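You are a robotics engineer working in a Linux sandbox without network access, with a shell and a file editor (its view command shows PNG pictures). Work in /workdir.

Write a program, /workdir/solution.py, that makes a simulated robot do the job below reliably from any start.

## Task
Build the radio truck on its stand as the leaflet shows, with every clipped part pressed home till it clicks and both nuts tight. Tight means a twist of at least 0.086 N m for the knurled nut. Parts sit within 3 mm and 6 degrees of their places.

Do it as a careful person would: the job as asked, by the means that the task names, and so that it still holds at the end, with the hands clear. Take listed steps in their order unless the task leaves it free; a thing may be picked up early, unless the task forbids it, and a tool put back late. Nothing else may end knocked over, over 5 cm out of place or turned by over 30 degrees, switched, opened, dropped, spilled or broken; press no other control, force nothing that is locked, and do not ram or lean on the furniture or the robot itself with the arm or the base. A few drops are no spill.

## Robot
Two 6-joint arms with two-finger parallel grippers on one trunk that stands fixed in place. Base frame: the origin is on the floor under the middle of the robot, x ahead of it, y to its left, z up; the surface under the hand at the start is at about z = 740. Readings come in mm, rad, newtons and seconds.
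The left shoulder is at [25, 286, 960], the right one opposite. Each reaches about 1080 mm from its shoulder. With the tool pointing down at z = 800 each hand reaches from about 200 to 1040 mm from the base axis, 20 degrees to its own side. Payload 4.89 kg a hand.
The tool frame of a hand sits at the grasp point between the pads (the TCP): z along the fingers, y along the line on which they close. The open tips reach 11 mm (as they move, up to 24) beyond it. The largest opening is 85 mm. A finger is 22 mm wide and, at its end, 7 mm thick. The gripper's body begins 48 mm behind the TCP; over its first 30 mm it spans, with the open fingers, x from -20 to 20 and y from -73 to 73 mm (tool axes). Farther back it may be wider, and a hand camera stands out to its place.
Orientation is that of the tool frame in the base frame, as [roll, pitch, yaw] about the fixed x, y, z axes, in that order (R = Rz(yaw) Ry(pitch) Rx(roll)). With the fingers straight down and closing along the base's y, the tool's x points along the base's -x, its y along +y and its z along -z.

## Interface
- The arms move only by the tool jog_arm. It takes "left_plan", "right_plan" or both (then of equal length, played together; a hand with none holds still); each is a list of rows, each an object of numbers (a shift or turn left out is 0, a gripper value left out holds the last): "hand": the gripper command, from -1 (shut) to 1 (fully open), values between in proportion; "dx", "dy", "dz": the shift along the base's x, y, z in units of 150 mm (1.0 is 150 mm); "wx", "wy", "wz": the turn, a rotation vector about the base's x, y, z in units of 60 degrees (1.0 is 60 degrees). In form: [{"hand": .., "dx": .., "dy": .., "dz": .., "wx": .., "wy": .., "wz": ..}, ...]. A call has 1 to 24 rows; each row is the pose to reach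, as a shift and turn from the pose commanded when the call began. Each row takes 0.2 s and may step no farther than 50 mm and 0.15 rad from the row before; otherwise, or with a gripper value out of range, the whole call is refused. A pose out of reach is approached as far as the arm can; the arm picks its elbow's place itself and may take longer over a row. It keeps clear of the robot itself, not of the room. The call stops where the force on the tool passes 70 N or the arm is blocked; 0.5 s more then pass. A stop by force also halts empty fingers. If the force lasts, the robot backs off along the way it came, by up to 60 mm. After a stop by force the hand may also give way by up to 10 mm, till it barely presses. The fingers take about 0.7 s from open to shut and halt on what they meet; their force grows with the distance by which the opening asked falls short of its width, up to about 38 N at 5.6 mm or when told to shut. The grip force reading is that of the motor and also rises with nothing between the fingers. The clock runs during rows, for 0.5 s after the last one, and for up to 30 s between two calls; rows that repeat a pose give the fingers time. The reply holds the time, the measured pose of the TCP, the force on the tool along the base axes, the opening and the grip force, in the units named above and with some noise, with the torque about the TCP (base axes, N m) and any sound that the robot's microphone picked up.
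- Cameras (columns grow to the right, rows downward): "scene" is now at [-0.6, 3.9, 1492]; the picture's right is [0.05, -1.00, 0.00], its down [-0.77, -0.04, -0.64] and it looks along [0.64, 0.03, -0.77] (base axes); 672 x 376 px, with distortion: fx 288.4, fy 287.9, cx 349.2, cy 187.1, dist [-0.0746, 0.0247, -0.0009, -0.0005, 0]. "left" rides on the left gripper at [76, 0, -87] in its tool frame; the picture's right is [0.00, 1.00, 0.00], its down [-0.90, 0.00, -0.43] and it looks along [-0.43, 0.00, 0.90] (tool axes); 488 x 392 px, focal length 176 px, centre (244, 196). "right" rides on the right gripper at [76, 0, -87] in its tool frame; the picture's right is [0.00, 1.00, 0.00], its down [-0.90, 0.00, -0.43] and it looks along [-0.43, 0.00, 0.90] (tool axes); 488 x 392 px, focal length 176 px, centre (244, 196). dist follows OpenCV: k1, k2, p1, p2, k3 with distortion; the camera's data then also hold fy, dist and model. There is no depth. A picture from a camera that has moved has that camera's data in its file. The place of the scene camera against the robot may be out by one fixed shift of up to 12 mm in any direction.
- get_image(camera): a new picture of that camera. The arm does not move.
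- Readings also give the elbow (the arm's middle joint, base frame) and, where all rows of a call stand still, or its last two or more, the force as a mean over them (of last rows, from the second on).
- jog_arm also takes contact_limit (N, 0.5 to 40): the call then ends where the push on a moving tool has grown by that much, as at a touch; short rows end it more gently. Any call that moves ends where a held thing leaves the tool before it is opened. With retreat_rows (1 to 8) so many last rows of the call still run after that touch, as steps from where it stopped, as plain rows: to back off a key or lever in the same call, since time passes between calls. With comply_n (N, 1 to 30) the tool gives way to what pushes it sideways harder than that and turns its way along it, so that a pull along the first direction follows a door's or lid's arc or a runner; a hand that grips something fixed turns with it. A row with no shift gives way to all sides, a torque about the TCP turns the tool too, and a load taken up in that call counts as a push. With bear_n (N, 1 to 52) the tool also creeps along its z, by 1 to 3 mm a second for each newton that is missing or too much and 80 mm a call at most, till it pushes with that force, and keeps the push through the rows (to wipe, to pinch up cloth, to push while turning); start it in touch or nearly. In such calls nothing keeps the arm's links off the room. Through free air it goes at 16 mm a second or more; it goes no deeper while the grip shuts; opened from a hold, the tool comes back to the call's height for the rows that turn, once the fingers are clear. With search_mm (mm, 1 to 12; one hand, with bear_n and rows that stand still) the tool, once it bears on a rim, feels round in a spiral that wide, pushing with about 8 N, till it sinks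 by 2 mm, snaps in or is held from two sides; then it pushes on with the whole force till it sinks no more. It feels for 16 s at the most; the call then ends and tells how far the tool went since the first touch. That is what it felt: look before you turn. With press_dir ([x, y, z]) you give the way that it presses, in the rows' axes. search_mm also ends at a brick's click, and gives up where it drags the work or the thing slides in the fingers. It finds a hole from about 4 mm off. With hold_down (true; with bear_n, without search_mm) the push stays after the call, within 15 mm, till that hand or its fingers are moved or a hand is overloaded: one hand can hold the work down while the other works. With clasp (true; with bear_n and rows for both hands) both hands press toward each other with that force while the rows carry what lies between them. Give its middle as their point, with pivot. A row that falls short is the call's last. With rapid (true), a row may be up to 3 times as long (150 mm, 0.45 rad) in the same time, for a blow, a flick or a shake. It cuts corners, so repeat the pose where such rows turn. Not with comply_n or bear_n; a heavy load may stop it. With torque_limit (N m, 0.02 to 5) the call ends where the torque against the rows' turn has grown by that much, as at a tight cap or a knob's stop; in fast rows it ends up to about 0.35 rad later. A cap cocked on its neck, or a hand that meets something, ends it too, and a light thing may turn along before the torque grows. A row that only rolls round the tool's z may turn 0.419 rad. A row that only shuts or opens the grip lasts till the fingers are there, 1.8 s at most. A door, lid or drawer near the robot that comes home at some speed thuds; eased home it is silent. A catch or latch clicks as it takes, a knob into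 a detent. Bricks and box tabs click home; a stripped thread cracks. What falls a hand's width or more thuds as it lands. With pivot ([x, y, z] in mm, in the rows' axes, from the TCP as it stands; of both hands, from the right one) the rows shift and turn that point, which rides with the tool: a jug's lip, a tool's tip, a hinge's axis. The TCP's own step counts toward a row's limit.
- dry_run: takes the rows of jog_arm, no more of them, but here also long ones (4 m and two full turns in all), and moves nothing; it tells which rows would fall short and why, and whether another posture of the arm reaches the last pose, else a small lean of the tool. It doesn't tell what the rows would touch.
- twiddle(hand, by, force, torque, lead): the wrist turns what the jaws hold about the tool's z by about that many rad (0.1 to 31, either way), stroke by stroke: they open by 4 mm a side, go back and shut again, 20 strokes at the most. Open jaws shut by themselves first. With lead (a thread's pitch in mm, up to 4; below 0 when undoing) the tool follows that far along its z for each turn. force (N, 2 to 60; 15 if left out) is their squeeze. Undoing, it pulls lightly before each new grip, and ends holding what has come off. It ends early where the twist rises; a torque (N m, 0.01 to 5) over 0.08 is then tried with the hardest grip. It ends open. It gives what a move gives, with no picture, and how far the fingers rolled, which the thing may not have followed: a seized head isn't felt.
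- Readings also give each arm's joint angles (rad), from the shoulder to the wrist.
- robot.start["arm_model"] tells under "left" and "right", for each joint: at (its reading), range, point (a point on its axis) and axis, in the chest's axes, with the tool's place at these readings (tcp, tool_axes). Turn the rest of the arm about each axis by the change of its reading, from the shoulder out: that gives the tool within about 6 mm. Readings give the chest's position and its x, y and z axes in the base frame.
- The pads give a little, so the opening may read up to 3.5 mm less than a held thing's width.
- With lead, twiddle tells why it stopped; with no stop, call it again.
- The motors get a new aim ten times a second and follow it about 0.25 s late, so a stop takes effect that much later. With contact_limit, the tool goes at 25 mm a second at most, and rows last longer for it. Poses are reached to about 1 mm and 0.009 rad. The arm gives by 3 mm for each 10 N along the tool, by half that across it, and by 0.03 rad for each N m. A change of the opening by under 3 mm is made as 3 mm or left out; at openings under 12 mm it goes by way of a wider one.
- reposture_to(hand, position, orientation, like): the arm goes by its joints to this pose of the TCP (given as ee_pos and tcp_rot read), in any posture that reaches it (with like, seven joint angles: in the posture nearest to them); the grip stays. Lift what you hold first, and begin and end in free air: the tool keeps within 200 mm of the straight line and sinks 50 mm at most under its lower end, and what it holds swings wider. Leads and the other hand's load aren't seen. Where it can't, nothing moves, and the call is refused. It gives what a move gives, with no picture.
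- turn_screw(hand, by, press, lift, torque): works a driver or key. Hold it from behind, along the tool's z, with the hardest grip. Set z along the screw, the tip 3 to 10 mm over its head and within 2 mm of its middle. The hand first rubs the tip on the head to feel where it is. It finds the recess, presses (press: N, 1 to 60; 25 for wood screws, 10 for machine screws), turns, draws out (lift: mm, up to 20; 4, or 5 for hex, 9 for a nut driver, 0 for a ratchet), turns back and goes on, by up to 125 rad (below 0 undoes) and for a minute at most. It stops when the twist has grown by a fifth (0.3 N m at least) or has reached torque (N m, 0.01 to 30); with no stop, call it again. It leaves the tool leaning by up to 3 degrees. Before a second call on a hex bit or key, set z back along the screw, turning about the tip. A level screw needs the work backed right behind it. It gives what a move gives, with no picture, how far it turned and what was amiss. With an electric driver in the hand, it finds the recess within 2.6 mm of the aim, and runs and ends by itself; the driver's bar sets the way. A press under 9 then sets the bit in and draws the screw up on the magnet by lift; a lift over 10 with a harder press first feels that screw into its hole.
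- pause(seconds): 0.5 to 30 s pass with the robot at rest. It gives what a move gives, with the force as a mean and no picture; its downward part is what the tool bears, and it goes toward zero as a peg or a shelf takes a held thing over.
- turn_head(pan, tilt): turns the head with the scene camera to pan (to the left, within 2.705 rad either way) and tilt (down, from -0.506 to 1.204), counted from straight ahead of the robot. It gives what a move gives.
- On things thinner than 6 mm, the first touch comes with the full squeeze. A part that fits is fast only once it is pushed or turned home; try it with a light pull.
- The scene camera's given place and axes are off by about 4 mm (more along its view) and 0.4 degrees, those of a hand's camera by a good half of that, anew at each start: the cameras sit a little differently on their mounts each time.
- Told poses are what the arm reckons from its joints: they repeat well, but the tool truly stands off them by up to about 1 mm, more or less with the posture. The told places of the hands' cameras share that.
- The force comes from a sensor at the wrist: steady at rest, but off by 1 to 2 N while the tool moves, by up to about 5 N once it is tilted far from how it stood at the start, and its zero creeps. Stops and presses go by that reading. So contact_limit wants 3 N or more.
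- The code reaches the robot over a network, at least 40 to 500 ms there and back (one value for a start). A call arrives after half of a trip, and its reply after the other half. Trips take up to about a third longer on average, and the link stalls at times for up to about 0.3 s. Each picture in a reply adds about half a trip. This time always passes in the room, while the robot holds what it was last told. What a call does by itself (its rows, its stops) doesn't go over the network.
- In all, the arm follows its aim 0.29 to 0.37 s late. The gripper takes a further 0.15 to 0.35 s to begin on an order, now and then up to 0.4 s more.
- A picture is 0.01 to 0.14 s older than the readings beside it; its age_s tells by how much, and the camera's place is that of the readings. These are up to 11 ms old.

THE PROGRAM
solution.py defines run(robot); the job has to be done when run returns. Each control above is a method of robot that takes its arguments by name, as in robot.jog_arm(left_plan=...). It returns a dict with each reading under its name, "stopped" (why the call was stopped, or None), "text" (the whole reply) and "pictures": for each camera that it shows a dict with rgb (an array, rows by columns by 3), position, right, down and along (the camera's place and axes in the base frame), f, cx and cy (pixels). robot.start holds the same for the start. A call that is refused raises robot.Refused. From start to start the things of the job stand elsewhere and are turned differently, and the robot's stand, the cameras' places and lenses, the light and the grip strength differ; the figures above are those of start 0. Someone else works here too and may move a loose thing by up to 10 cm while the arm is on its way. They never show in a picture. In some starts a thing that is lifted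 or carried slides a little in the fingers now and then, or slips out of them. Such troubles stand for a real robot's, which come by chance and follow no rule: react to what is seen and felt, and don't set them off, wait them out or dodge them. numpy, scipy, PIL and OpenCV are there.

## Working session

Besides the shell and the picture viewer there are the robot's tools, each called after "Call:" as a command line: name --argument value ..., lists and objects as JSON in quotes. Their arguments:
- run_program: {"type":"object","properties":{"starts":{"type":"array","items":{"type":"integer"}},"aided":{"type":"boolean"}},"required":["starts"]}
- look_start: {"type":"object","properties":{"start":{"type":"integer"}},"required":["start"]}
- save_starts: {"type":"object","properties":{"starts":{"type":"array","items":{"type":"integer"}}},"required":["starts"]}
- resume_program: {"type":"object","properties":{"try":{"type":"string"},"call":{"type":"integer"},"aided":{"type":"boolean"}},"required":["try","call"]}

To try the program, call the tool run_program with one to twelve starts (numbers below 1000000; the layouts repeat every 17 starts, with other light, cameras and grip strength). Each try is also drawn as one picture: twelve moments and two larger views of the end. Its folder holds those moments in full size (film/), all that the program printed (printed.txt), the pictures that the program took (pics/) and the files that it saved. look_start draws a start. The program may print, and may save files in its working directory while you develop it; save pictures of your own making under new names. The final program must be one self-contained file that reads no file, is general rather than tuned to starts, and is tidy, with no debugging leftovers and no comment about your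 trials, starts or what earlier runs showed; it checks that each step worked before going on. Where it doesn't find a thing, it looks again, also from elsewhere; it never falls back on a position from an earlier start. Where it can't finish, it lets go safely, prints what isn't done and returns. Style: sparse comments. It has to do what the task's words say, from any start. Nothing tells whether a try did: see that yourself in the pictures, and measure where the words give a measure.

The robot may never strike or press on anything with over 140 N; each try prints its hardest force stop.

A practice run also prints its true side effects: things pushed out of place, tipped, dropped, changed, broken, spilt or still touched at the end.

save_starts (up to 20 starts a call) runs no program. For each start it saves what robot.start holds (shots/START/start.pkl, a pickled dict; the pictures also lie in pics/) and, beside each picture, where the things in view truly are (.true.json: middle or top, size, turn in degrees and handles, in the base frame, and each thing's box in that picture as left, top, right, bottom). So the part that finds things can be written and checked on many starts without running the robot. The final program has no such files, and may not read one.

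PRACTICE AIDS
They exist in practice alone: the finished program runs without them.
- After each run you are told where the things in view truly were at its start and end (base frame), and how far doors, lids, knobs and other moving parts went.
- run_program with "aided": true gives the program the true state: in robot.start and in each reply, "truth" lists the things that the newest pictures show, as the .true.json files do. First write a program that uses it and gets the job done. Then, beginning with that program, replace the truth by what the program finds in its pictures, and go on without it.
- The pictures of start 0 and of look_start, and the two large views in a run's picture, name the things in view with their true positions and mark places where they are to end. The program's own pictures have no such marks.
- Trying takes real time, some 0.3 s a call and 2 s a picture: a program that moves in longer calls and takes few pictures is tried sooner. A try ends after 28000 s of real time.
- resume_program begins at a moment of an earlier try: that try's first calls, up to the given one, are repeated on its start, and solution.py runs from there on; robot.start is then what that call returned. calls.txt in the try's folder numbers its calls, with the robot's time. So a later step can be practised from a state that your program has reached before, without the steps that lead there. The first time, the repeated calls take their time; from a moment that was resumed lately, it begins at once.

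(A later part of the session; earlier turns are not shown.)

```bash
cd /workdir && ls && wc -l src/*.py dev/*.py tools/*.py && cat src/a_geometry.py src/b1_models.py
```

```text
dev
pics
runs
shots
solution.py
src
start0
tools
v
  211 src/a_geometry.py
  138 src/b1_models.py
   29 src/b2_gripper.py
   32 src/b3_bench.py
   56 src/b4_parts.py
  260 src/c_vision.py
  119 src/d_arm.py
   91 src/e_scene.py
   97 src/f_look.py
   86 src/g_find.py
   76 src/h_grasp.py
   34 src/i_build.py
   20 dev/e1.py
   14 dev/e2.py
    3 dev/peek.py
   43 dev/rec.py
   11 dev/survey.py
   26 dev/x.py
   49 tools/ba.py
    6 tools/build.py
   12 tools/d7.py
   68 tools/fit0.py
   21 tools/geo.py
   45 tools/lib.py
    8 tools/m.py
   18 tools/mock.py
   43 tools/ortho.py
   48 tools/x0.py
 1664 total
"""Builds the radio truck on its stand, part by part, in the order of the leaflet."""
import collections
import functools
import itertools

import cv2
import numpy as np
from scipy.spatial import ConvexHull, cKDTree
from scipy.spatial.transform import Rotation

cv2.setNumThreads(1)

# ---------------------------------------------------------------- poses (4 x 4, mm)

EX, EY, EZ = np.eye(3)
RANDOM = np.random.default_rng(0)


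def unit(v):
    return v / (np.linalg.norm(v, axis=-1, keepdims=True) + 1e-12)


def rotation(vector):
    return Rotation.from_rotvec(vector).as_matrix()


def rotvec(matrix):
    return Rotation.from_matrix(matrix).as_rotvec()


def pose(position=(0, 0, 0), axes=np.eye(3)):
    result = np.eye(4)
    result[:3, :3], result[:3, 3] = axes, position
    return result


def shift(x=0.0, y=0.0, z=0.0):
    return pose((x, y, z))


def turn(axis, degrees):
    return pose(axes=rotation(np.radians(degrees) * np.asarray(axis, float)))


def inverse(p):
    return pose(-p[:3, 3] @ p[:3, :3], p[:3, :3].T)


def apply(p, points):
    return points @ p[:3, :3].T + p[:3, 3]


def nudged(p, step):
    """The pose shifted by step[:3] and turned about its own origin by step[3:]."""
    return pose(p[:3, 3] + step[:3], rotation(step[3:6]) @ p[:3, :3])


def difference(a, b):
    return np.r_[a[:3, 3] - b[:3, 3], rotvec(a[:3, :3] @ b[:3, :3].T)]


def distance(a, b):
    return float(np.linalg.norm(a[:3, 3] - b[:3, 3]))


def angle(u, v):
    return float(np.degrees(np.arccos(np.clip(unit(u) @ unit(v), -1, 1))))


def swing(u, v):
    """The shortest rotation that takes direction u to direction v."""
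    axis = np.cross(u, v)
    if np.linalg.norm(axis) < 1e-6:
        axis = np.cross(u, EX if abs(u[0]) < 0.9 else EY)
    return rotation(unit(axis) * np.radians(angle(u, v)))


# ---------------------------------------------------------------- solids made of convex pieces

WOOD, BLACK, GREY, WHITE, RED, ORANGE, YELLOW, GREEN, BLUE, PURPLE, ANY = range(11)


def box(x, y, z, colour):
    spans = [(-s, s) if np.isscalar(s) else s for s in (x, y, z)]
    return np.array(list(itertools.product(*spans)), float), colour


def rod(axis, at, profile, colour, sides=20):
    """A convex turned piece along an axis; the profile lists (height, radius)."""
    a = (np.arange(sides) + 0.5) * 2 * np.pi / sides
    rings = [np.c_[at[0] + r * np.cos(a), at[1] + r * np.sin(a), np.full(sides, h)] for h, r in profile]
    return np.vstack(rings)[:, {'x': [2, 0, 1], 'y': [0, 2, 1], 'z': [0, 1, 2]}[axis]], colour


def tube(axis, at, span, radius, colour, sides=20):
    return rod(axis, at, [(span[0], radius), (span[1], radius)], colour, sides)


def slab(half_x, half_y, radius, z, colour):
    a = np.radians(np.linspace(0, 90, 5))
    corner = np.c_[half_x - radius + radius * np.cos(a), half_y - radius + radius * np.sin(a)]
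    return np.array([(sx * x, sy * y, h) for x, y in corner for sx in (-1, 1) for sy in (-1, 1) for h in z]), colour


def hull(points, colour):
    return np.array(points, float), colour


class Solid:
    def __init__(self, pieces, spacing=2.0):
        self.pieces = pieces
        self.corners = np.vstack([points for points, _ in pieces])
        self.low, self.high = self.corners.min(0), self.corners.max(0)
        self.middle = (self.low + self.high) / 2
        self.radius = float(np.linalg.norm(self.corners - self.middle, axis=1).max())
        planes, owners, samples = [], [], []
        for index, (points, _) in enumerate(pieces):
            shell = ConvexHull(points)
            faces, face_of = np.unique(shell.equations.round(4) + 0.0, axis=0, return_inverse=True)
            planes.append(faces)
            owners += [index] * len(faces)
            for i, k in zip(*np.nonzero(face_of[shell.neighbors] > face_of[:, None])):
                a, b = points[np.delete(shell.simplices[i], k)]
                length = np.linalg.norm(b - a)
                count = max(1, round(length / spacing))
                common = np.r_[(b - a) / length, faces[face_of[i], :3], faces[face_of[shell.neighbors[i, k]], :3], length / count]
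                samples.append(np.c_[a + np.outer((np.arange(count) + 0.5) / count, b - a), np.tile(common, (count, 1))])
        self.planes = np.vstack(planes).astype(np.float32)
        self.owners = np.array(owners)
        self.first = np.searchsorted(self.owners, np.arange(len(pieces) + 1))
        self.colours = np.array([colour for _, colour in pieces])[self.owners]
        self.bounds = np.array([(points.min(0), points.max(0)) for points, _ in pieces], np.float32)
        self.edges = np.vstack(samples)
        self.probes = np.vstack([self.corners, self.edges[:, :3]])
        self.sharp = (self.edges[:, 6:9] * self.edges[:, 9:12]).sum(1) < 0.8

    def depth(self, points):
        """How far each point lies outside the solid (negative: inside)."""
        heights = self.planes[:, :3] @ points.T.astype(np.float32) + self.planes[:, 3:]
        return np.min([heights[a:b].max(0) for a, b in itertools.pairwise(self.first)], axis=0)

    def skin(self):
        """Points spread evenly over the surface, in random order: places, normals, colours, and the whole area."""
        shells = [ConvexHull(points) for points, _ in self.pieces]
        corners = np.vstack([shell.points[shell.simplices] for shell in shells])
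        normals = np.vstack([shell.equations[:, :3] for shell in shells])
        colours = np.concatenate([[colour] * len(shell.simplices) for shell, (_, colour) in zip(shells, self.pieces)])
        areas = np.linalg.norm(np.cross(corners[:, 1] - corners[:, 0], corners[:, 2] - corners[:, 0]), axis=1) / 2
        which = RANDOM.choice(len(areas), 3000, p=areas / areas.sum())
        points = np.einsum('nk,nkd->nd', RANDOM.dirichlet((1, 1, 1), len(which)), corners[which])
        bare = self.depth(points + 0.1 * normals[which]) > 0.05
        points, which = points[bare], which[bare]
        order, apart = [0], np.full(len(points), np.inf)
        marks = np.c_[points, normals[which] * 2]
        while len(order) < 500:
            apart = np.minimum(apart, np.linalg.norm(marks - marks[order[-1]], axis=1))
            order.append(int(apart.argmax()))
        return points[order].astype(np.float32), normals[which[order]].astype(np.float32), colours[which[order]], areas.sum() * bare.mean()

    def cast(self, origin, rays):
        """For each ray, the multiple of it at which it meets the solid, and the face met (-1: none)."""
        rays = rays.astype(np.float32)
        origin = np.broadcast_to(origin, rays.shape).astype(np.float32)
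        reach, face = np.full(len(rays), np.inf, np.float32), np.full(len(rays), -1)
        scale = 1 / np.where(rays == 0, np.float32(1e-9), rays)
        ends = [(self.bounds[:, side, :, None] - origin.T) * scale.T for side in (0, 1)]
        near, far = np.minimum(*ends).max(1), np.maximum(*ends).min(1)
        for index, passes in enumerate((near <= far) & (far > 0)):
            which = np.nonzero(passes & (near[index] < reach))[0]
            if len(which):
                planes = self.planes[self.first[index]:self.first[index + 1]]
                slope = planes[:, :3] @ rays[which].T + np.float32(1e-12)
                cut = -(planes[:, :3] @ origin[which].T + planes[:, 3:]) / slope
                entries = np.where(slope < 0, cut, -np.inf)
                entry = entries.max(0)
                met = (entry < np.where(slope > 0, cut, np.inf).min(0)) & (entry > 0) & (entry < reach[which])
                reach[which[met]], face[which[met]] = entry[met], self.first[index] + entries.argmax(0)[met]
        return reach, face

    def outline(self, eye, width):
        """Edge points seen from the eye: place, direction across, length, and the faces on either side."""
        sight = self.edges[:, :3] - eye
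        front_a, front_b = (self.edges[:, 6:9] * sight).sum(1) < 0, (self.edges[:, 9:12] * sight).sum(1) < 0
        edges = self.edges[(front_a != front_b) | (self.sharp & front_a)]
        sight = edges[:, :3] - eye
        depth = np.linalg.norm(sight, axis=1)
        across = np.cross(sight / depth[:, None], edges[:, 3:6])
        length, across = edges[:, 12] * np.linalg.norm(across, axis=1), unit(across)
        reach, face = self.cast(eye, np.vstack([sight - width * across, sight + width * across]))
        gap, face = (np.minimum(reach, 9).reshape(2, -1) - 1) * depth, face.reshape(2, -1)
        colour = np.where(face < 0, -1, self.colours[face])
        bent = (self.planes[face[0], :3] * self.planes[face[1], :3]).sum(1) < 0.8
        keep = (gap.min(0) > -1 - 6 * width) & (gap.min(0) < 1 + 6 * width)
        keep &= (colour[0] != colour[1]) | bent | (abs(gap[0] - gap[1]) > 6)
        flip = gap[0] > gap[1]
        across[flip], face[:, flip] = -across[flip], face[::-1, flip]
        return edges[keep, :3], across[keep], length[keep], face[:, keep]


def gap(first, first_pose, second, second_pose, within=15.0):
    """The clearance between two solids, where it is less than the given limit."""
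    relative = inverse(second_pose) @ first_pose
    least = within
    if np.linalg.norm(apply(relative, first.middle) - second.middle) < first.radius + second.radius + within:
        for a, b, move in ((first, second, relative), (second, first, inverse(relative))):
            points = apply(move, a.probes)
            points = points[((points > b.low - least) & (points < b.high + least)).all(1)]
            if len(points):
                least = min(least, float(b.depth(points).min()))
    return least


# ---------------------------------------------------------------- the kit; x to the truck's front, y to its left

BOTH = (-1, 1)
THIN = 0.15


def sided(span, side):
    return side * span[0], side * span[1]


def post(x, y, profile, colour=GREY):
    return rod('z', (x, y), profile, colour, 12)


def spot(x, y, z, radius, colour):
    return tube('z', (x, y), (z - THIN, z + THIN), radius, colour, 12)


def brackets(x, y, half_x, half_y, arm, height):
    pieces = []
    for end in BOTH:
        pieces.append(box(np.add(x, sided((half_x, half_x + 2), end)), (y - half_y - 2, y + half_y + 2), (0, height), GREY))
        pieces += [box(np.add(x, sided((half_x - arm, half_x), end)), np.add(y, sided((half_y, half_y + 2), side)), (0, height), GREY) for side in BOTH]
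    return pieces


def chassis_pieces():
    pieces = [slab(138, 34, 10, (-2.6, 0), GREY), hull([(x, y, z) for x, y in ((110, -7), (110, 7), (118.5, 0)) for z in (0, THIN)], WHITE)]
    for side in BOTH:
        pieces.append(box((-76, 73), sided((31.4, 34), side), (0, 10.6), GREY))
        for x in (-88, 85):
            pieces.append(box((x - 3.3, x + 3.3), sided((24, 34), side), (0, 11.4), GREY))
            pieces += [hull([(x + end * (7.65 + a * (4.35 - cut)), side * (29 + b * (5 - cut)), z)
                             for a in BOTH for b in BOTH for z, cut in ((0, 0), (25.5, 0), (27.5, 1.1))], GREY) for end in BOTH]
        pieces += [post(129 * end, 15 * side, [(0, 2.3), (9, 2.3)]) for end in BOTH]
    pieces += brackets(-8, 0, 31.6, 16.6, 14, 5) + brackets(55, 15, 13.6, 8.7, 6, 3) + brackets(55, -15.7, 12.1, 6.6, 5, 4)
    for x in (-106, 104):
        pieces += [post(x, 0, [(0, 4), (42, 4)]), post(x, 0, [(42, 2.5), (53, 2.5)])]
    for x in (-47, 31):
        pieces += [post(x, 0, [(0, 4), (18, 4)]), post(x, 0, [(18, 1.8), (33, 1.8)], ANY)]
    return pieces


def axle_pieces(outer, geared):
    pieces = [tube('y', (0, 0), (-35, 35), 2.8, ANY, 12), tube('y', (0, 0), (-12, 12), 4.8, BLACK, 12)]
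    for side in BOTH:
        pieces += [rod('y', (0, 0), [(side * 39.3, 27), (side * 42, 29.6), (side * (outer - 3), 29.6), (side * outer, 27)], BLACK, 24),
                   tube('y', (0, 0), sided((39.1, outer + THIN), side), 18, ANY),
                   tube('y', (0, 0), sided((34.4, 39), side), 4.3, BLACK, 12)]
    if geared:
        pieces.append(tube('y', (0, 0), (15, 21), 13, WHITE))
    return pieces


def motor_pieces():
    return [rod('y', (0, 0), [(-15.5, 12), (9.5, 12), (11, 10.5)], GREY), tube('y', (0, 0), (-20.5, -15.5), 12, RED),
            tube('y', (0, 0), (-21, -20.5), 11.5, ANY), tube('y', (0, 0), (11, 15), 1.2, ANY, 8), tube('y', (0, 0), (15, 21), 8.5, YELLOW)]


def keeper_pieces():
    pieces = [box(11.5, 34.5, (0, 2.5), BLUE), box(5, 16, (2.5, 11.5), BLUE)]
    for side in BOTH:
        pieces += [box(7, sided((32, 34.5), side), (-7, 0), BLUE), box(3, sided((24, 32), side), (-11.5, 0), BLUE)]
    return pieces


def servo_pieces():
    return [box(11.5, 6, (-15, 7), PURPLE), tube('z', (5.5, 0), (7, 11), 5.5, PURPLE), tube('z', (5.5, 0), (11, 13), 2.3, WHITE, 12),
            box((-8, 9), 2, (13, 14.7), WHITE)]


def receiver_pieces():
    return [box(13, 8, 8, GREEN)] + [box((x - 1, x + 1), 5.5, (8, 8 + THIN), BLACK) for x in (-8, -4, 4, 8)]


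def battery_pieces():
    return [box(31, 16, 9, BLUE), box(27.5, 13, (9, 9 + THIN), WHITE)]


def strap_pieces():
    return [slab(46, 7, 5, (0, 3), BLACK), box(16, 3.5, (3, 13), BLACK)] + [spot(39 * side, 0, z, 2.5, ANY) for side in BOTH for z in (0, 3)]


def nut_pieces():
    return [tube('z', (0, 0), (-6.3, 6.3), 7.8, RED)] + [spot(0, 0, 6.3 * side, 2.7, ANY) for side in BOTH]


def bumper_pieces():
    return [slab(8.5, 29, 6, (-8, 8), ORANGE)] + [spot(0, 15 * side, 8 * end, 2.6, BLACK) for side in BOTH for end in BOTH]


def body_pieces():
    def pane(points, out):
        return hull([np.add(p, lift * np.array(out)) for p in points for lift in (-1, 0.3)], BLACK)

    cab = [(x, side * 28, z) for side in BOTH for x, z in ((-36, 0), (46, 0), (-32, 29), (22, 29))]
    pieces = [slab(118, 38, 14, (-24.5, 0), YELLOW), hull(cab, YELLOW), box((52, 92), 13, (0, 1.5), YELLOW),
              pane([(x, side * 26, z) for side in BOTH for x, z in ((42.5, 4.2), (24, 26.6))], (0.77, 0, 0.64)),
              box((118, 118.3), 13, (-17, -5), BLACK), post(66, 27, [(0, 4.5), (10, 4.5)], BLACK)]
    pieces += [spot(x, 0, 0, 2.9, BLACK) for x in (-106, 104)]
    for side in BOTH:
        pieces += [post(-76, 18 * side, [(0, 2), (7, 2)], YELLOW), post(4, 15 * side, [(29, 2), (36, 2)], YELLOW),
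                   pane([(x, side * 28, z) for x, z in ((-24, 5), (38, 5), (20, 25), (-24, 25))], (0, side, 0)),
                   box(100, sided((38, 38.2), side), (-11, -8), BLACK)]
    return pieces


def spoiler_pieces():
    pieces = [box(15, 44, (20, 23), RED), box((-15, -13), 44, (23, 29), RED)]
    for side in BOTH:
        pieces += [box(17, sided((44, 46), side), (18, 34), RED), post(0, 18 * side, [(0, 5), (20, 5)], RED)]
    return pieces


def lamp_bar_pieces():
    return [box(5.5, 25, 6, BLACK)] + [tube('x', (y, 0), (5.5, 6.5), 4, WHITE, 12) for y in (-18, -6, 6, 18)] + [
        spot(0, 15 * side, -6, 2.4, ANY) for side in BOTH]


def stopper_pieces():
    return [rod('z', (0, 0), [(-6.7, 7), (5.2, 7), (6.7, 5.5)], BLACK), spot(0, 0, -6.7, 2.8, ANY)]


def aerial_pieces():
    return [post(0, 0, [(-8, 2), (0, 2)], BLACK), post(0, 0, [(0, 3.5), (14, 3.5)], BLACK), post(0, 0, [(14, 1.5), (100, 1.5)], WHITE),
            post(0, 0, [(100, 2.5), (107, 2.5)], RED)]


SOLIDS = {
    'chassis': Solid(chassis_pieces(), 3),
    'geared axle': Solid(axle_pieces(64, True), 3),
    'plain axle': Solid(axle_pieces(58, False), 3),
    'motor': Solid(motor_pieces()), 'keeper': Solid(keeper_pieces()), 'servo': Solid(servo_pieces()), 'receiver': Solid(receiver_pieces()),
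    'battery': Solid(battery_pieces()), 'strap': Solid(strap_pieces()), 'nut': Solid(nut_pieces()), 'bumper': Solid(bumper_pieces()),
    'body': Solid(body_pieces(), 3), 'spoiler': Solid(spoiler_pieces()), 'lamp bar': Solid(lamp_bar_pieces()), 'stopper': Solid(stopper_pieces()), 'aerial': Solid(aerial_pieces()),
}
```

```bash
cd /workdir && cat src/b2_gripper.py src/b3_bench.py src/b4_parts.py
```

```text
# ---------------------------------------------------------------- the gripper, in the tool frame

def finger_tip(opening):
    return np.sqrt(57.5 ** 2 - (opening / 2 - 5.65) ** 2) - 33


@functools.cache
def gripper(opening):
    def link(half_x, joints, side):
        ring = np.radians(np.arange(22.5, 360, 45))
        return hull([(x, side * (y + 6.3 * np.cos(a)), z + 6.3 * np.sin(a)) for x in (-half_x, half_x) for y, z in joints for a in ring], BLACK)

    pad, tip = opening / 2, finger_tip(opening)
    swung = 0.51 - np.arcsin((pad - 5.65) / 57.5)
    inner, outer, crank = (pad + 7.5, tip - 44.5), (pad + 25.5, tip - 51), (30.6 + 32 * np.cos(swung), -83.5 + 32 * np.sin(swung))
    pieces = []
    for side in BOTH:
        pieces += [box(11, sided((pad, pad + 7), side), (tip - 37.5, tip), BLACK),
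                   hull([(x, side * (pad + y), tip - z) for x in (-7, 7) for y, z in ((7, 6), (13, 9), (14.5, 44), (7, 44))], BLACK),
                   link(13.5, (inner, outer), side), link(17, (inner, (13.2, -77.5)), side), link(16, (outer, crank), side)]
    pieces += [hull([(a * x, b * y, z) for a in BOTH for b in BOTH for x, y, z in ((13, 21, -48), (18, 38, -66), (20, 42, -100))], BLACK),
               tube('z', (0, 0), (-200, -95), 40, BLACK, 12), box((-57, -36), 17, (-123, -84), BLACK),
               hull([(x, y, z) for y in (-16, 16) for x, z in ((38, -125), (38, -112), (62, -90), (90, -77), (100, -98), (70, -112))], BLACK)]
    return Solid(pieces, 6)


PADS = Solid([box((-11.3, 10.7), sided((42.6, 49.6), side), (-26.5, 10), BLACK) for side in BOTH], 1)


# ---------------------------------------------------------------- the workplace, seen from the chassis on its stand

TABLE, BOARD_TOP = -41.0, -27.0
BOARD_SPAN = np.array([(-449, -128), (449, 172)])


def easel(x, foot):
    return hull([(end, y, z) for end in x for y, z in ((foot, TABLE), (foot + 165, 230), (foot + 220, TABLE))], WHITE)


def fixture_pieces():
    def block(x, y, height):
        return box(x, y, (BOARD_TOP, BOARD_TOP + height), WOOD)

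    pieces = [box(*BOARD_SPAN.T, (TABLE, BOARD_TOP), WOOD), block((241, 270), (3, 31), 15)]
    pieces += [block((x - 3.5, x + 3.5), (32, 152), 3) for x in (-329, -290, -244, -205)]
    pieces += [block((-401, -366), (y - 3, y + 3), 12) for y in (25, 48)] + [block((x - 12, x + 12), (-68, -28), 10) for x in (-263, -205)]
    pieces += [block((383, 387), (y - 2, y + 2), 8) for y in (0, -36)]
    for side in BOTH:
        pieces += [block(sided((26, 50), side), 46, 23.6), block(sided((138.5, 150), side), 15, 31)]
        pieces += [block(sided((26, 50), side), sided((34.5, 46), end), 31) for end in BOTH]
    return pieces


FIXTURES = Solid(fixture_pieces(), 4)
NEIGHBOURS = Solid([box((485, 610), (-135, -75), (TABLE, 0), GREEN), box((488, 592), (-22, 22), (TABLE, -3), WHITE),
                    box((492, 558), (68, 108), (TABLE, 18), YELLOW)], 4)
ROOM = Solid([box((-900, 1500), (-900, 900), (-80, TABLE), WOOD), box((-900, -625), (-900, 900), (TABLE, 1200), GREY),
              box((-900, 1500), (375, 900), (TABLE, 1200), GREY), box((295, 1500), (265, 400), (185, 255), WHITE),
              easel((-255, 190), 178), easel((605, 1060), 158)], 40)


# ---------------------------------------------------------------- how each kind of part may lie, and where it is taken

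Kind = collections.namedtuple('Kind', 'colour count ups round_about pinches')
# The jaws close along the axis to the width; the fingertips go about so deep past the point.
Pinch = collections.namedtuple('Pinch', 'axis width point depth cost', defaults=(0,))


def leaning(degrees, toward=EX):
    return np.cos(np.radians(degrees)) * EZ + np.sin(np.radians(degrees)) * toward


KINDS = {
    'body': Kind(YELLOW, 1, [EZ], None, [Pinch(EY, 56, (0, 0, 18), 12)]),
    'geared axle': Kind(BLACK, 1, [EZ], 'y', [Pinch(EY, 24.7, (0, 51.6 * side, 20), 4) for side in BOTH]),
    'plain axle': Kind(BLACK, 1, [EZ], 'y', [Pinch(EY, 18.7, (0, 48.6 * side, 20), 4) for side in BOTH]),
    'spoiler': Kind(RED, 1, [EZ, leaning(45), leaning(-45), -EZ], None, [Pinch(EX, 30, (0, 0, 22), 7)]),
    'battery': Kind(BLUE, 1, [EZ, -EZ, EY], 'half', [Pinch(EY, 32, (0, 0, 3), 6)]),
    'keeper': Kind(BLUE, 2, [EZ, leaning(55), leaning(125), -EZ], 'half', [Pinch(EY, 32, (0, 0, 7), 3)]),
    'bumper': Kind(ORANGE, 2, [EZ, EX], 'half', [Pinch(EY, 58, (0, 0, 2), 5), Pinch(EX, 17, (0, 0, 2), 5)]),
    'motor': Kind(GREY, 1, [EZ, EY, -EY], 'y', [Pinch(EY, 42, (0, 0, 0), 5)]),
    'servo': Kind(PURPLE, 1, [EZ, EY, -EY, EX, -EX], None, [Pinch(EY, 12, (0, 0, -1), 7)]),
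    'receiver': Kind(GREEN, 1, [EZ, EY, -EZ], 'half', [Pinch(EY, 16, (0, 0, 2), 2.7)]),
    'strap': Kind(BLACK, 1, [EZ, EY, -EZ], 'half', [Pinch(EY, 7, (0, 0, 8), 3.5)]),
    'lamp bar': Kind(BLACK, 1, [EZ, EX, -EX, -EZ], None, [Pinch(EY, 50, (0, 0, 1), 4)]),
    'nut': Kind(RED, 2, [EZ, EX], 'z', [Pinch(EY, 15.6, (0, 0, 2), 3)]),
    'stopper': Kind(BLACK, 2, [EZ, EX], 'z', [Pinch(EY, 14, (0, 0, 2), 5)]),
    'aerial': Kind(None, 1, [EZ], 'z', [Pinch(EY, 7, (0, 0, 9), 5)]),
}
AERIAL_HOLDER = shift(255, 17, -12)

# The leaflet's order: the part, its place on the chassis, and how far it slides down in touch with its seat.
Step = collections.namedtuple('Step', 'kind seat entry force')
DECK = 42.0 + 2
STEPS = [
    Step('motor', shift(-68, 0.7, 13), 14, 20),
    Step('geared axle', shift(-87.7, 0, 13.5), 18, 10),
    Step('plain axle', shift(85.3, 0, 13.5), 18, 10),
    Step('keeper', shift(-88, 0, 28), 13, 20),
    Step('keeper', shift(85, 0, 28), 13, 20),
    Step('receiver', shift(55, 15, 8), 6, 20),
    Step('servo', shift(55, -15.7, 15), 6, 20),
    Step('battery', shift(-8, 0, 9), 8, 10),
    Step('strap', shift(-8, 0, 18), 16, 10),
    Step('nut', shift(-47, 0, 27.3), 12, 5),
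    Step('nut', shift(31, 0, 27.3), 12, 5),
    Step('bumper', shift(-129, 0, 8), 10, 20),
    Step('bumper', shift(129, 0, 8), 10, 20),
    Step('body', shift(0, 0, DECK), 30, 10),
    Step('stopper', shift(-106, 0, DECK + 6.7), 10, 20),
    Step('stopper', shift(104, 0, DECK + 6.7), 10, 20),
    Step('aerial', shift(66, 27, DECK + 10), 9, 20),
    Step('lamp bar', shift(4, 0, DECK + 35), 8, 20),
    Step('spoiler', shift(-76, 0, DECK), 8, 20),
]
```

```bash
cd /workdir && cat src/c_vision.py src/d_arm.py
```

```text
# ---------------------------------------------------------------- pictures

# Mean and spread of log red/green, log green/blue and log brightness, all counted from those of the wood.
PALETTE = {
    WOOD: ((0.01, 0.01, -0.3), (0.05, 0.07, 0.6)),
    BLACK: ((-0.12, -0.28, -1.1), (0.07, 0.12, 0.65)),
    GREY: ((-0.14, -0.33, -0.35), (0.07, 0.1, 0.5)),
    WHITE: ((-0.11, -0.28, 0.1), (0.06, 0.1, 0.45)),
    RED: ((0.65, -0.2, -0.5), (0.25, 0.15, 0.55)),
    ORANGE: ((0.35, 0.3, -0.3), (0.13, 0.22, 0.55)),
    YELLOW: ((0.07, 0.8, -0.35), (0.08, 0.36, 0.5)),
    GREEN: ((-0.58, 0.15, -0.7), (0.2, 0.15, 0.5)),
    BLUE: ((-0.52, -0.75, -0.55), (0.22, 0.18, 0.6)),
    PURPLE: ((0.13, -0.68, -0.9), (0.12, 0.27, 0.6)),
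}
FULL = 100
CAMERA = shift(76, 0, -87) @ turn(EZ, 90) @ turn(EX, -25.5)


def sample(image, pixels):
    flat = pixels.astype(np.float32).reshape(-1, 2)
    padded = np.resize(flat, (-(-len(flat) // 1024), 1024, 2))
    values = cv2.remap(image, padded, None, cv2.INTER_LINEAR)
    return values.reshape((-1,) + image.shape[2:])[:len(flat)].reshape(pixels.shape[:-1] + image.shape[2:])


class View:
    """A picture of a hand's camera. The mount is that camera's error of place, shared by all its views."""

    def __init__(self, picture, mount, tool, opening):
        axes = Rotation.from_matrix(np.stack([picture['right'], picture['down'], picture['along']], 1)).as_matrix()
        self.told = pose(tool[:3, 3], axes @ CAMERA[:3, :3].T) @ CAMERA
        self.mount, self.tool = mount, tool
        self.focal, self.centre = picture['f'], np.array([picture['cx'], picture['cy']]) - 0.5
        self.rgb = np.asarray(picture['rgb'])
        self.tones = cv2.GaussianBlur(np.sqrt(self.rgb.astype(np.float32) + 6), (0, 0), 0.6)
        covered = np.zeros(self.rgb.shape[:2], np.uint8)
        for points, _ in gripper(round(opening)).pieces[:-3]:
            shape = cv2.convexHull((self.project(apply(tool, points)).clip(-999, 999) * 16).astype(np.int32))
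            cv2.fillConvexPoly(covered, shape, 1, shift=4)
        covered[[0, -1]] = covered[:, [0, -1]] = 1
        self.free = 1 - cv2.dilate(covered, np.ones((3, 3), np.uint8))

    @property
    def camera(self):
        return self.told @ nudged(np.eye(4), self.mount)

    def pixels(self, local):
        return self.centre + self.focal * local[..., :2] / np.maximum(local[..., 2:], 1e-3)

    def project(self, points):
        return self.pixels(apply(inverse(self.camera), points))

    def cells(self, pixels):
        height, width = self.free.shape
        return (pixels[..., 1] + 0.5).clip(0, height - 1).astype(int) * width + (pixels[..., 0] + 0.5).clip(0, width - 1).astype(int)

    def sees(self, points):
        return self.free.ravel()[self.cells(self.project(points))] > 0

    def evidence(self):
        """For each colour and pixel: from -FULL (surely another colour) to FULL (surely this one); 0 where hidden."""
        logs = np.log(cv2.GaussianBlur(self.rgb.astype(np.float32), (0, 0), 0.7) + 8).reshape(-1, 3).T
        shades = np.stack([logs[0] - logs[1], logs[1] - logs[2], logs.mean(0)])
        wooden = (abs(shades[0] - 0.15) < 0.2) & (abs(shades[1] - 0.4) < 0.25) & (shades[2] > 3.6) & (self.free.ravel() > 0)
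        shades -= np.median(shades[:, wooden], axis=1, keepdims=True) if wooden.sum() > 500 else [[0.14], [0.35], [4.8]]
        odds = np.zeros((len(PALETTE), shades.shape[1]), np.float32)
        for colour, (mean, spread) in PALETTE.items():
            squares = (((shades - np.float32(mean)[:, None]) / np.float32(spread)[:, None]) ** 2).sum(0)
            odds[colour] = (1 + squares / 8) ** -5.5 / np.prod(spread)
        rest = odds[WOOD] + 0.01 * odds[1:].sum(0) + 0.1
        evidence = (odds - rest) / (odds + rest)
        evidence[WOOD] = np.tanh(np.log(odds[WOOD] / odds[1:].max(0)) / 2)
        return (np.vstack([evidence, 0 * rest]) * self.free.ravel() * FULL).astype(np.int8)

    def draw(self, solid, place, margin=0):
        """The pixels round a solid, and the colour that it gives each of them (-1: none)."""
        relative = inverse(place) @ self.camera
        corners = self.project(apply(place, solid.corners))
        low = np.floor(corners.min(0) - margin).clip(0, self.free.shape[::-1]).astype(int)
        high = np.ceil(corners.max(0) + margin + 1).clip(0, self.free.shape[::-1]).astype(int)
        pixels = np.stack(np.meshgrid(np.arange(low[0], high[0]), np.arange(low[1], high[1])), -1)
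        rays = np.c_[(pixels.reshape(-1, 2) - self.centre) / self.focal, np.ones(pixels.size // 2)]
        _, face = solid.cast(relative[:3, 3], rays @ relative[:3, :3].T)
        return self.cells(pixels), np.where(face < 0, -1, solid.colours[face]).reshape(pixels.shape[:2])

    def explain(self, solid, place):
        """Takes a known thing out of the colour evidence."""
        cells, colours = self.draw(solid, place, 2)
        if cells.size:
            matched = (colours >= 0) & (self.evidence[colours, cells] > -FULL / 2)
            self.evidence[:, cells[cv2.dilate(matched.astype(np.uint8), np.ones((3, 3), np.uint8)) > 0]] = 0


def nearest_views(views, point, count):
    seeing = [view for view in views if view.sees(point + 12 * np.array([EX, -EX, EY, -EY])).all()]
    return sorted(seeing, key=lambda view: np.linalg.norm(view.camera[:3, 3] - point))[:count]


# ---------------------------------------------------------------- finding a pose by its colours

def likeness(solid, axes, places, views, count):
    """For many poses at once: the area (mm2) that has the right colour less the area that has not."""
    points, normals, colours = (values[:count] for values in solid.skin[:3])
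    total = np.zeros(len(axes))
    for view in views:
        camera = view.camera
        turned = (camera[:3, :3].T @ axes).astype(np.float32)
        moved = ((places - camera[:3, 3]) @ camera[:3, :3]).astype(np.float32)
        local = points @ turned.transpose(0, 2, 1) + moved[:, None]
        facing = -np.einsum('hij,hi->hj', turned, moved) @ normals.T - (normals * points).sum(1)
        matches = view.evidence[colours, view.cells(view.pixels(local))]
        total += (facing.clip(0) * matches).sum(1) / np.linalg.norm(moved, axis=1)
    return total * solid.skin[3] / (len(points) * FULL * len(views))


def settle(solid, axes, places, floor):
    """Lowers or raises the poses till they rest on the floor."""
    points = solid.skin[0][:120] @ axes.transpose(0, 2, 1) + places[:, None]
    return places + np.outer((floor(points) - points[..., 2]).max(1), EZ)


def climb(solid, axes, places, views, spread, floor=None, rounds=10):
    """Improves each pose by random steps that shrink; the spread gives their first size (mm, rad)."""
    tries = 48
    for size in np.geomspace(1, 0.2, rounds):
        steps = RANDOM.normal(size=(len(axes), tries, 6)) * spread * size
        steps[:, 0] = 0
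        turned = rotation(steps[..., 3:].reshape(-1, 3)) @ axes.repeat(tries, 0)
        moved = (places + axes @ solid.middle).repeat(tries, 0) + steps[..., :3].reshape(-1, 3) - turned @ solid.middle
        scores = likeness(solid, turned, settle(solid, turned, moved, floor) if floor else moved, views, 160).reshape(-1, tries)
        step = np.take_along_axis(steps, np.argsort(-scores, 1)[:, :5, None], 1).mean(1)
        middles, axes = places + axes @ solid.middle + step[:, :3], rotation(step[:, 3:]) @ axes
        places = middles - axes @ solid.middle
        places = settle(solid, axes, places, floor) if floor else places
    return axes, places, likeness(solid, axes, places, views, 500)


def search(solid, colour, ups, point, views, floor, tries=500, lean=1.0):
    """The best pose for each side that may lie upward, of a solid that covers this point; best first."""
    flat = np.array([swing(up, EZ) for up in ups]).repeat(tries, 0)
    axes = rotation(RANDOM.normal(size=(len(flat), 3)) * (0.12, 0.12, 0) * lean) @ rotation(np.outer(RANDOM.uniform(0, 2 * np.pi, len(flat)), EZ)) @ flat
    anchors = RANDOM.choice(solid.skin[0][solid.skin[2] == colour], len(flat))
    anchors += RANDOM.uniform(size=(len(flat), 1)) ** 2 * (solid.middle - anchors)
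    places = settle(solid, axes, point - np.einsum('hij,hj->hi', axes, anchors), floor)
    scores = likeness(solid, axes, places, views, 60).reshape(len(ups), tries)
    seeds = (np.argsort(-scores, 1)[:, :2] + tries * np.arange(len(ups))[:, None]).ravel()
    stride, twist = 1 + solid.radius / 20, min(0.25, 0.05 + 4 / solid.radius)
    axes, places, scores = climb(solid, axes[seeds], places[seeds], views, (stride, stride, 0, twist * lean, twist * lean, twist), floor)
    return [(scores[i], pose(places[i], axes[i])) for i in np.argsort(-scores)]


def blobs(colour, grid, views, size, count, allowed=True):
    """The points of a grid (3 mm) where the views agree most on a patch of this colour and size."""
    total, weight = np.zeros(grid.shape[:2], np.float32), np.full(grid.shape[:2], 0.2, np.float32)
    for view in views:
        local = apply(inverse(view.camera), grid).astype(np.float32)
        cells = view.cells(view.pixels(local))
        nearness = view.free.ravel()[cells] * (9e4 / (local ** 2).sum(-1)).clip(0, 2) ** 2
        total, weight = total + nearness * view.evidence[colour, cells] / FULL, weight + nearness
    agreed = (total / weight + 0.5).clip(0)
    agreed = (cv2.GaussianBlur(agreed, (0, 0), size / 9) - 0.8 * cv2.GaussianBlur(agreed, (0, 0), size / 3)) * allowed
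    width = 2 * int(size / 3) + 1
    peaks = np.argwhere((agreed == cv2.dilate(agreed, np.ones((width, width), np.uint8))) & (agreed > 0.08))
    return [grid[i, j] for i, j in sorted(peaks, key=lambda peak: -agreed[tuple(peak)])[:count]]


def agreement(solid, place, views):
    """The shares of a solid's picture that match in colour, and of its rim that wrongly have its main colour."""
    inside, outside = [], []
    for view in views:
        cells, colours = view.draw(solid, place, 4)
        if (colours >= 0).any():
            shown = (view.free.ravel()[cells] > 0)
            away = cv2.distanceTransform((colours < 0).astype(np.uint8), cv2.DIST_L2, 3)
            inside.append(view.evidence[colours, cells][shown & (colours >= 0) & (colours != ANY)])
            outside.append(view.evidence[np.bincount(colours[colours >= 0]).argmax(), cells][shown & (away > 1.5) & (away < 4)])
    inside, outside = np.concatenate(inside + [[0]]), np.concatenate(outside + [[0]])
    return float(inside.mean() / FULL), float(outside.clip(0).mean() / FULL)


# ---------------------------------------------------------------- refining a pose by its edges

Edges = collections.namedtuple('Edges', 'points local slope offset weight length strength')


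def find_edges(solid, place, view, reach, screens=()):
    """Looks across each edge of the solid, within reach pixels, for the edge in the picture."""
    relative = inverse(view.camera) @ place
    points, across, length, _ = solid.outline(inverse(relative)[:3, 3], 0.3)
    local = apply(relative, points)
    pixels = view.pixels(local)
    normal = (view.pixels(apply(relative, points + across * 0.1)) - pixels) / 0.1
    length, normal = np.minimum(length * np.linalg.norm(normal, axis=1) / 3, 1), unit(normal)
    shown = local[:, 2] > 20
    for side in (-reach, 0, reach) if solid is not PADS else ():
        shown &= view.free.ravel()[view.cells(pixels + side * normal)] > 0
    for screen, screen_place in screens:
        eye = apply(inverse(screen_place), view.camera[:3, 3])
        shown[shown] = screen.cast(eye, apply(inverse(screen_place) @ place, points[shown]) - eye)[0] > 0.99
    if shown.sum() < 3:
        return None
    points, local, pixels, normal, length = (values[shown] for values in (points, local, pixels, normal, length))
    steps = np.arange(-reach - 1, reach + 1.01, 0.5)
    lines = pixels[:, None] + normal[:, None] * steps[:, None]
    profile = sum(sample(view.tones, lines + normal[:, None, ::-1] * (side, -side)) for side in (-0.8, 0, 0.8)) / 3
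    contrast, steps = np.linalg.norm(profile[:, 2:] - profile[:, :-2], axis=2), steps[1:-1]
    peaks = (contrast[:, 1:-1] >= contrast[:, 2:]) & (contrast[:, 1:-1] > contrast[:, :-2])
    rows, common, width = np.arange(len(points)), np.zeros(len(points)), min(reach, 3)
    if reach > width:
        # From far off, the edges first vote on a shift that they have in common.
        shifts = np.array([(u, v) for u in steps for v in steps if np.hypot(u, v) <= reach - 1])
        votes = length @ np.sqrt(contrast)[rows[:, None], np.rint(2 * (normal @ shifts.T - steps[0])).astype(int)]
        common, width = normal @ shifts[votes.argmax()], 2
    best = (peaks * contrast[:, 1:-1] * np.exp(-((steps[1:-1] - common[:, None]) / width) ** 2)).argmax(1)
    before, peak, after = (contrast[rows, best + k] for k in range(3))
    strength = peaks[rows, best] * np.minimum(peak / 1.2, 1) ** 2
    offset = (steps[best + 1] + 0.25 * (before - after) / np.minimum(before - 2 * peak + after, -1e-6)) * peaks[rows, best]
    slope = np.c_[normal, -(normal * local[:, :2]).sum(1) / local[:, 2]] * view.focal / local[:, 2:]
    return Edges(points, local, slope, offset, strength * length / (1 + (3 * (offset - common) / width) ** 2), length, strength)


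def refine(solid, place, views, spread=(20, 20, 20, 0.5, 0.5, 0.5), reaches=(4, 3, 3, 2, 2, 1.5), screens=(), calibrate=False,
           expected=None, frame=np.eye(3)):
    """The pose that lays the solid's edges on those in the views, and the share of them that then coincide.

    The spread tells how far (mm, rad; along the frame's axes) it may lie from the expected pose. To calibrate
    is to fit the mount of the views' camera as well, helped by the open fingers.
    """
    expected = place if expected is None else expected
    axes = np.kron(np.eye(2), frame)
    prior = np.zeros((12, 12))
    prior[:6, :6] = axes @ np.diag(np.array(spread, float) ** -2) @ axes.T
    prior[6:, 6:] = np.diag(np.repeat((3, 0.008) if calibrate else (1e-6, 1e-6), 3) ** -2)
    support = 0.0
    for reach in reaches:
        matrix, vector = prior.copy(), -prior @ np.r_[difference(place, expected), views[0].mount * calibrate]
        found = [(view, edges) for view in views if (edges := find_edges(solid, place, view, reach, screens))]
        for view, edges in found:
            slope = edges.slope @ view.camera[:3, :3].T
            rows = np.c_[slope, np.cross(edges.points @ place[:3, :3].T, slope), -edges.slope, -np.cross(edges.local, edges.slope)]
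            normal, pull = (rows.T * edges.weight) @ rows, (rows.T * edges.weight) @ edges.offset
            # Each view may itself be out of place by a fraction of a millimetre.
            give = normal[:, :3] @ np.linalg.inv(normal[:3, :3] + np.eye(3) / 0.25 ** 2)
            matrix, vector = matrix + normal - give @ normal[:3], vector + pull - give @ pull[:3]
        for view in views if calibrate else ():
            edges = find_edges(PADS, view.told @ inverse(CAMERA), view, reach)
            rows = -np.c_[edges.slope, np.cross(edges.local, edges.slope)]
            matrix[6:, 6:] += (rows.T * edges.weight) @ rows / len(views)
            vector[6:] += (rows.T * edges.weight) @ edges.offset / len(views)
        step = np.linalg.solve(matrix, vector)
        place = nudged(place, step[:6])
        views[0].mount += step[6:] * calibrate
        if found:
            support = (sum(edges.length * np.sqrt(edges.strength) @ np.exp(-edges.offset ** 2) for _, edges in found)
                       / sum(edges.length.sum() for _, edges in found))
    return place, float(support)


# ---------------------------------------------------------------- the arms

DOWN = turn(EY, 180)
WIDEST = 85.3


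class Trouble(Exception):
    """A step did not go as planned; it can be tried anew."""


class Arm:
    def __init__(self, robot, name):
        self.robot, self.name = robot, name
        self.side = 1 if name == 'left' else -1
        model = robot.start['arm_model'][name]
        chest = pose(robot.start['chest position'], np.transpose(robot.start['chest axes']))
        self.moving = [i for i, (low, high) in enumerate(model['range']) if high > low]
        self.zero, self.limits = np.array(model['at'])[self.moving], np.array(model['range'])[self.moving]
        self.points = apply(chest, np.array(model['point'])[self.moving])
        self.axes = unit(np.array(model['axis'])[self.moving] @ chest[:3, :3].T)
        self.home = chest @ pose(model['tcp'], Rotation.from_matrix(np.transpose(model['tool_axes'])).as_matrix())
        self.mount = np.zeros(6)
        self.read(robot.start)
        self.aim = self.tool

    def read(self, reply):
        def reading(key):
            return np.array(reply[f'{self.name}_{key}'], float)

        self.tool = pose(reading('ee_pos'), Rotation.from_euler('xyz', reading('tcp_rot')).as_matrix())
        self.joints, self.force, self.torque = reading('joint angles')[self.moving], reading('wrist_force'), reading('torque')
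        self.opening, self.stopped, self.text = float(reading('opening')), reply['stopped'], reply['text']

    def chain(self, joints):
        """The tool's pose and the joints' points and axes."""
        moved, points, axes = np.eye(4), [], []
        for point, axis, turned in zip(self.points, self.axes, rotation(self.axes * (joints - self.zero)[:, None])):
            points.append(apply(moved, point))
            axes.append(moved[:3, :3] @ axis)
            moved = moved @ pose(point - turned @ point, turned)
        return moved @ self.home, np.array(points), np.array(axes)

    def solve(self, goal, joints=None):
        """The joint angles for a pose of the tool, with the arm's posture kept; None where there are none."""
        joints = (self.zero if joints is None else joints).copy()
        for _ in range(25):
            tool, points, axes = self.chain(joints)
            twist = (swing(tool[:3, 2], goal[:3, 2]) @ tool[:3, :3]).T @ goal[:3, :3]
            roll = np.arctan2(twist[1, 0], twist[0, 0])
            joints[5] += roll * (axes[5] @ tool[:3, 2])
            error = difference(goal, tool @ turn(EZ, np.degrees(roll)))
            if np.linalg.norm(error * (1, 1, 1, 300, 300, 300)) < 0.3:
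                joints[5] = (joints[5] + np.pi) % (2 * np.pi) - np.pi
                inside = (joints > self.limits[:, 0] + 0.04).all() and (joints < self.limits[:, 1] - 0.04).all()
                return joints if inside and joints[2] > 0.3 and 0.4 < joints[4] < np.pi - 0.4 else None
            step = np.linalg.lstsq(np.c_[np.cross(axes, tool[:3, 3] - points), axes].T, error, rcond=None)[0]
            joints += step / max(1, abs(step).max() / 0.5)
        return None

    def line(self, start, goal):
        """Poses along a straight line, turning the way that the joints allow."""
        first, last = self.solve(start), self.solve(goal)
        small = np.linalg.norm(difference(goal, start)[3:]) < 0.5
        if not small and (first is None or last is None):
            raise Trouble('a pose is out of reach')
        for count in itertools.count(max(1, int(np.ceil(distance(start, goal) / 45)))):
            shares = np.arange(1, count + 1) / count
            poses = [nudged(start, share * difference(goal, start)) for share in shares]
            if not small:
                for share, between in zip(shares[:-1], poses):
                    between[:3, :3] = self.chain(first + share * (last - first))[0][:3, :3]
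            if max(np.linalg.norm(difference(a, b)[3:]) for a, b in itertools.pairwise([start] + poses)) < 0.14:
                return poses

    def follow(self, poses, opening=None, rest=0, **options):
        """Moves through the poses and stays at the last for some rows; returns why it stopped, if it did."""
        poses = poses + poses[-1:] * rest
        grip = {} if opening is None else {'hand': float(np.clip(2 * opening / WIDEST - 1, -1, 1))}
        for first in range(0, len(poses), 24):
            steps = [difference(p, self.aim) / np.repeat((150, np.pi / 3), 3) for p in poses[first:first + 24]]
            rows = [dict(zip(('dx', 'dy', 'dz', 'wx', 'wy', 'wz'), step.tolist()), **grip) for step in steps]
            self.read(self.robot.jog_arm(**{f'{self.name}_plan': rows}, **options))
            self.aim = self.tool if self.stopped or 'bear_n' in options else poses[first:first + 24][-1]
            if np.linalg.norm(difference(self.tool, self.aim)[:3]) > 1.5:
                note('  off aim', difference(self.tool, self.aim) * [1, 1, 1, 57, 57, 57], self.force)
            if self.stopped:
                break
        return self.stopped

    def move(self, goal, opening=None, rest=0, **options):
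        return self.follow(self.line(self.aim, goal), opening, rest, **options)

    def settle(self, goal):
        """In free air: steers the measured pose onto the goal."""
        error = difference(goal, self.tool)
        if np.linalg.norm(error[:3]) > 1.2 or np.linalg.norm(error[3:]) > 0.015:
            self.aim = self.tool
            self.move(goal, rest=1)
        note('settled', difference(self.tool, goal) * [1, 1, 1, 57, 57, 57])

    def grip(self, opening):
        self.follow([self.aim], opening)

    def look(self):
        return View(self.robot.get_image(camera=self.name)['pictures'][self.name], self.mount, self.tool, self.opening)


def upright(position, yaw=0.0, tilt=0.0):
    """The tool pointing down; a tilt leans it so that its camera comes lower and looks flatter."""
    return pose(position) @ turn(EZ, yaw) @ turn(EY, -tilt) @ DOWN


def viewpoint(target, yaw, tilt, height, off_axis=15):
    """The pose from which the camera, at this height above the target, sees it just beyond the fingers."""
    tool = upright((0, 0, 0), yaw, tilt)
    sight = tool[:3, :3] @ (-np.sin(np.radians(off_axis)), 0, np.cos(np.radians(off_axis)))
    return pose(target + sight * height / sight[2] - apply(tool, CAMERA[:3, 3])) @ tool
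```

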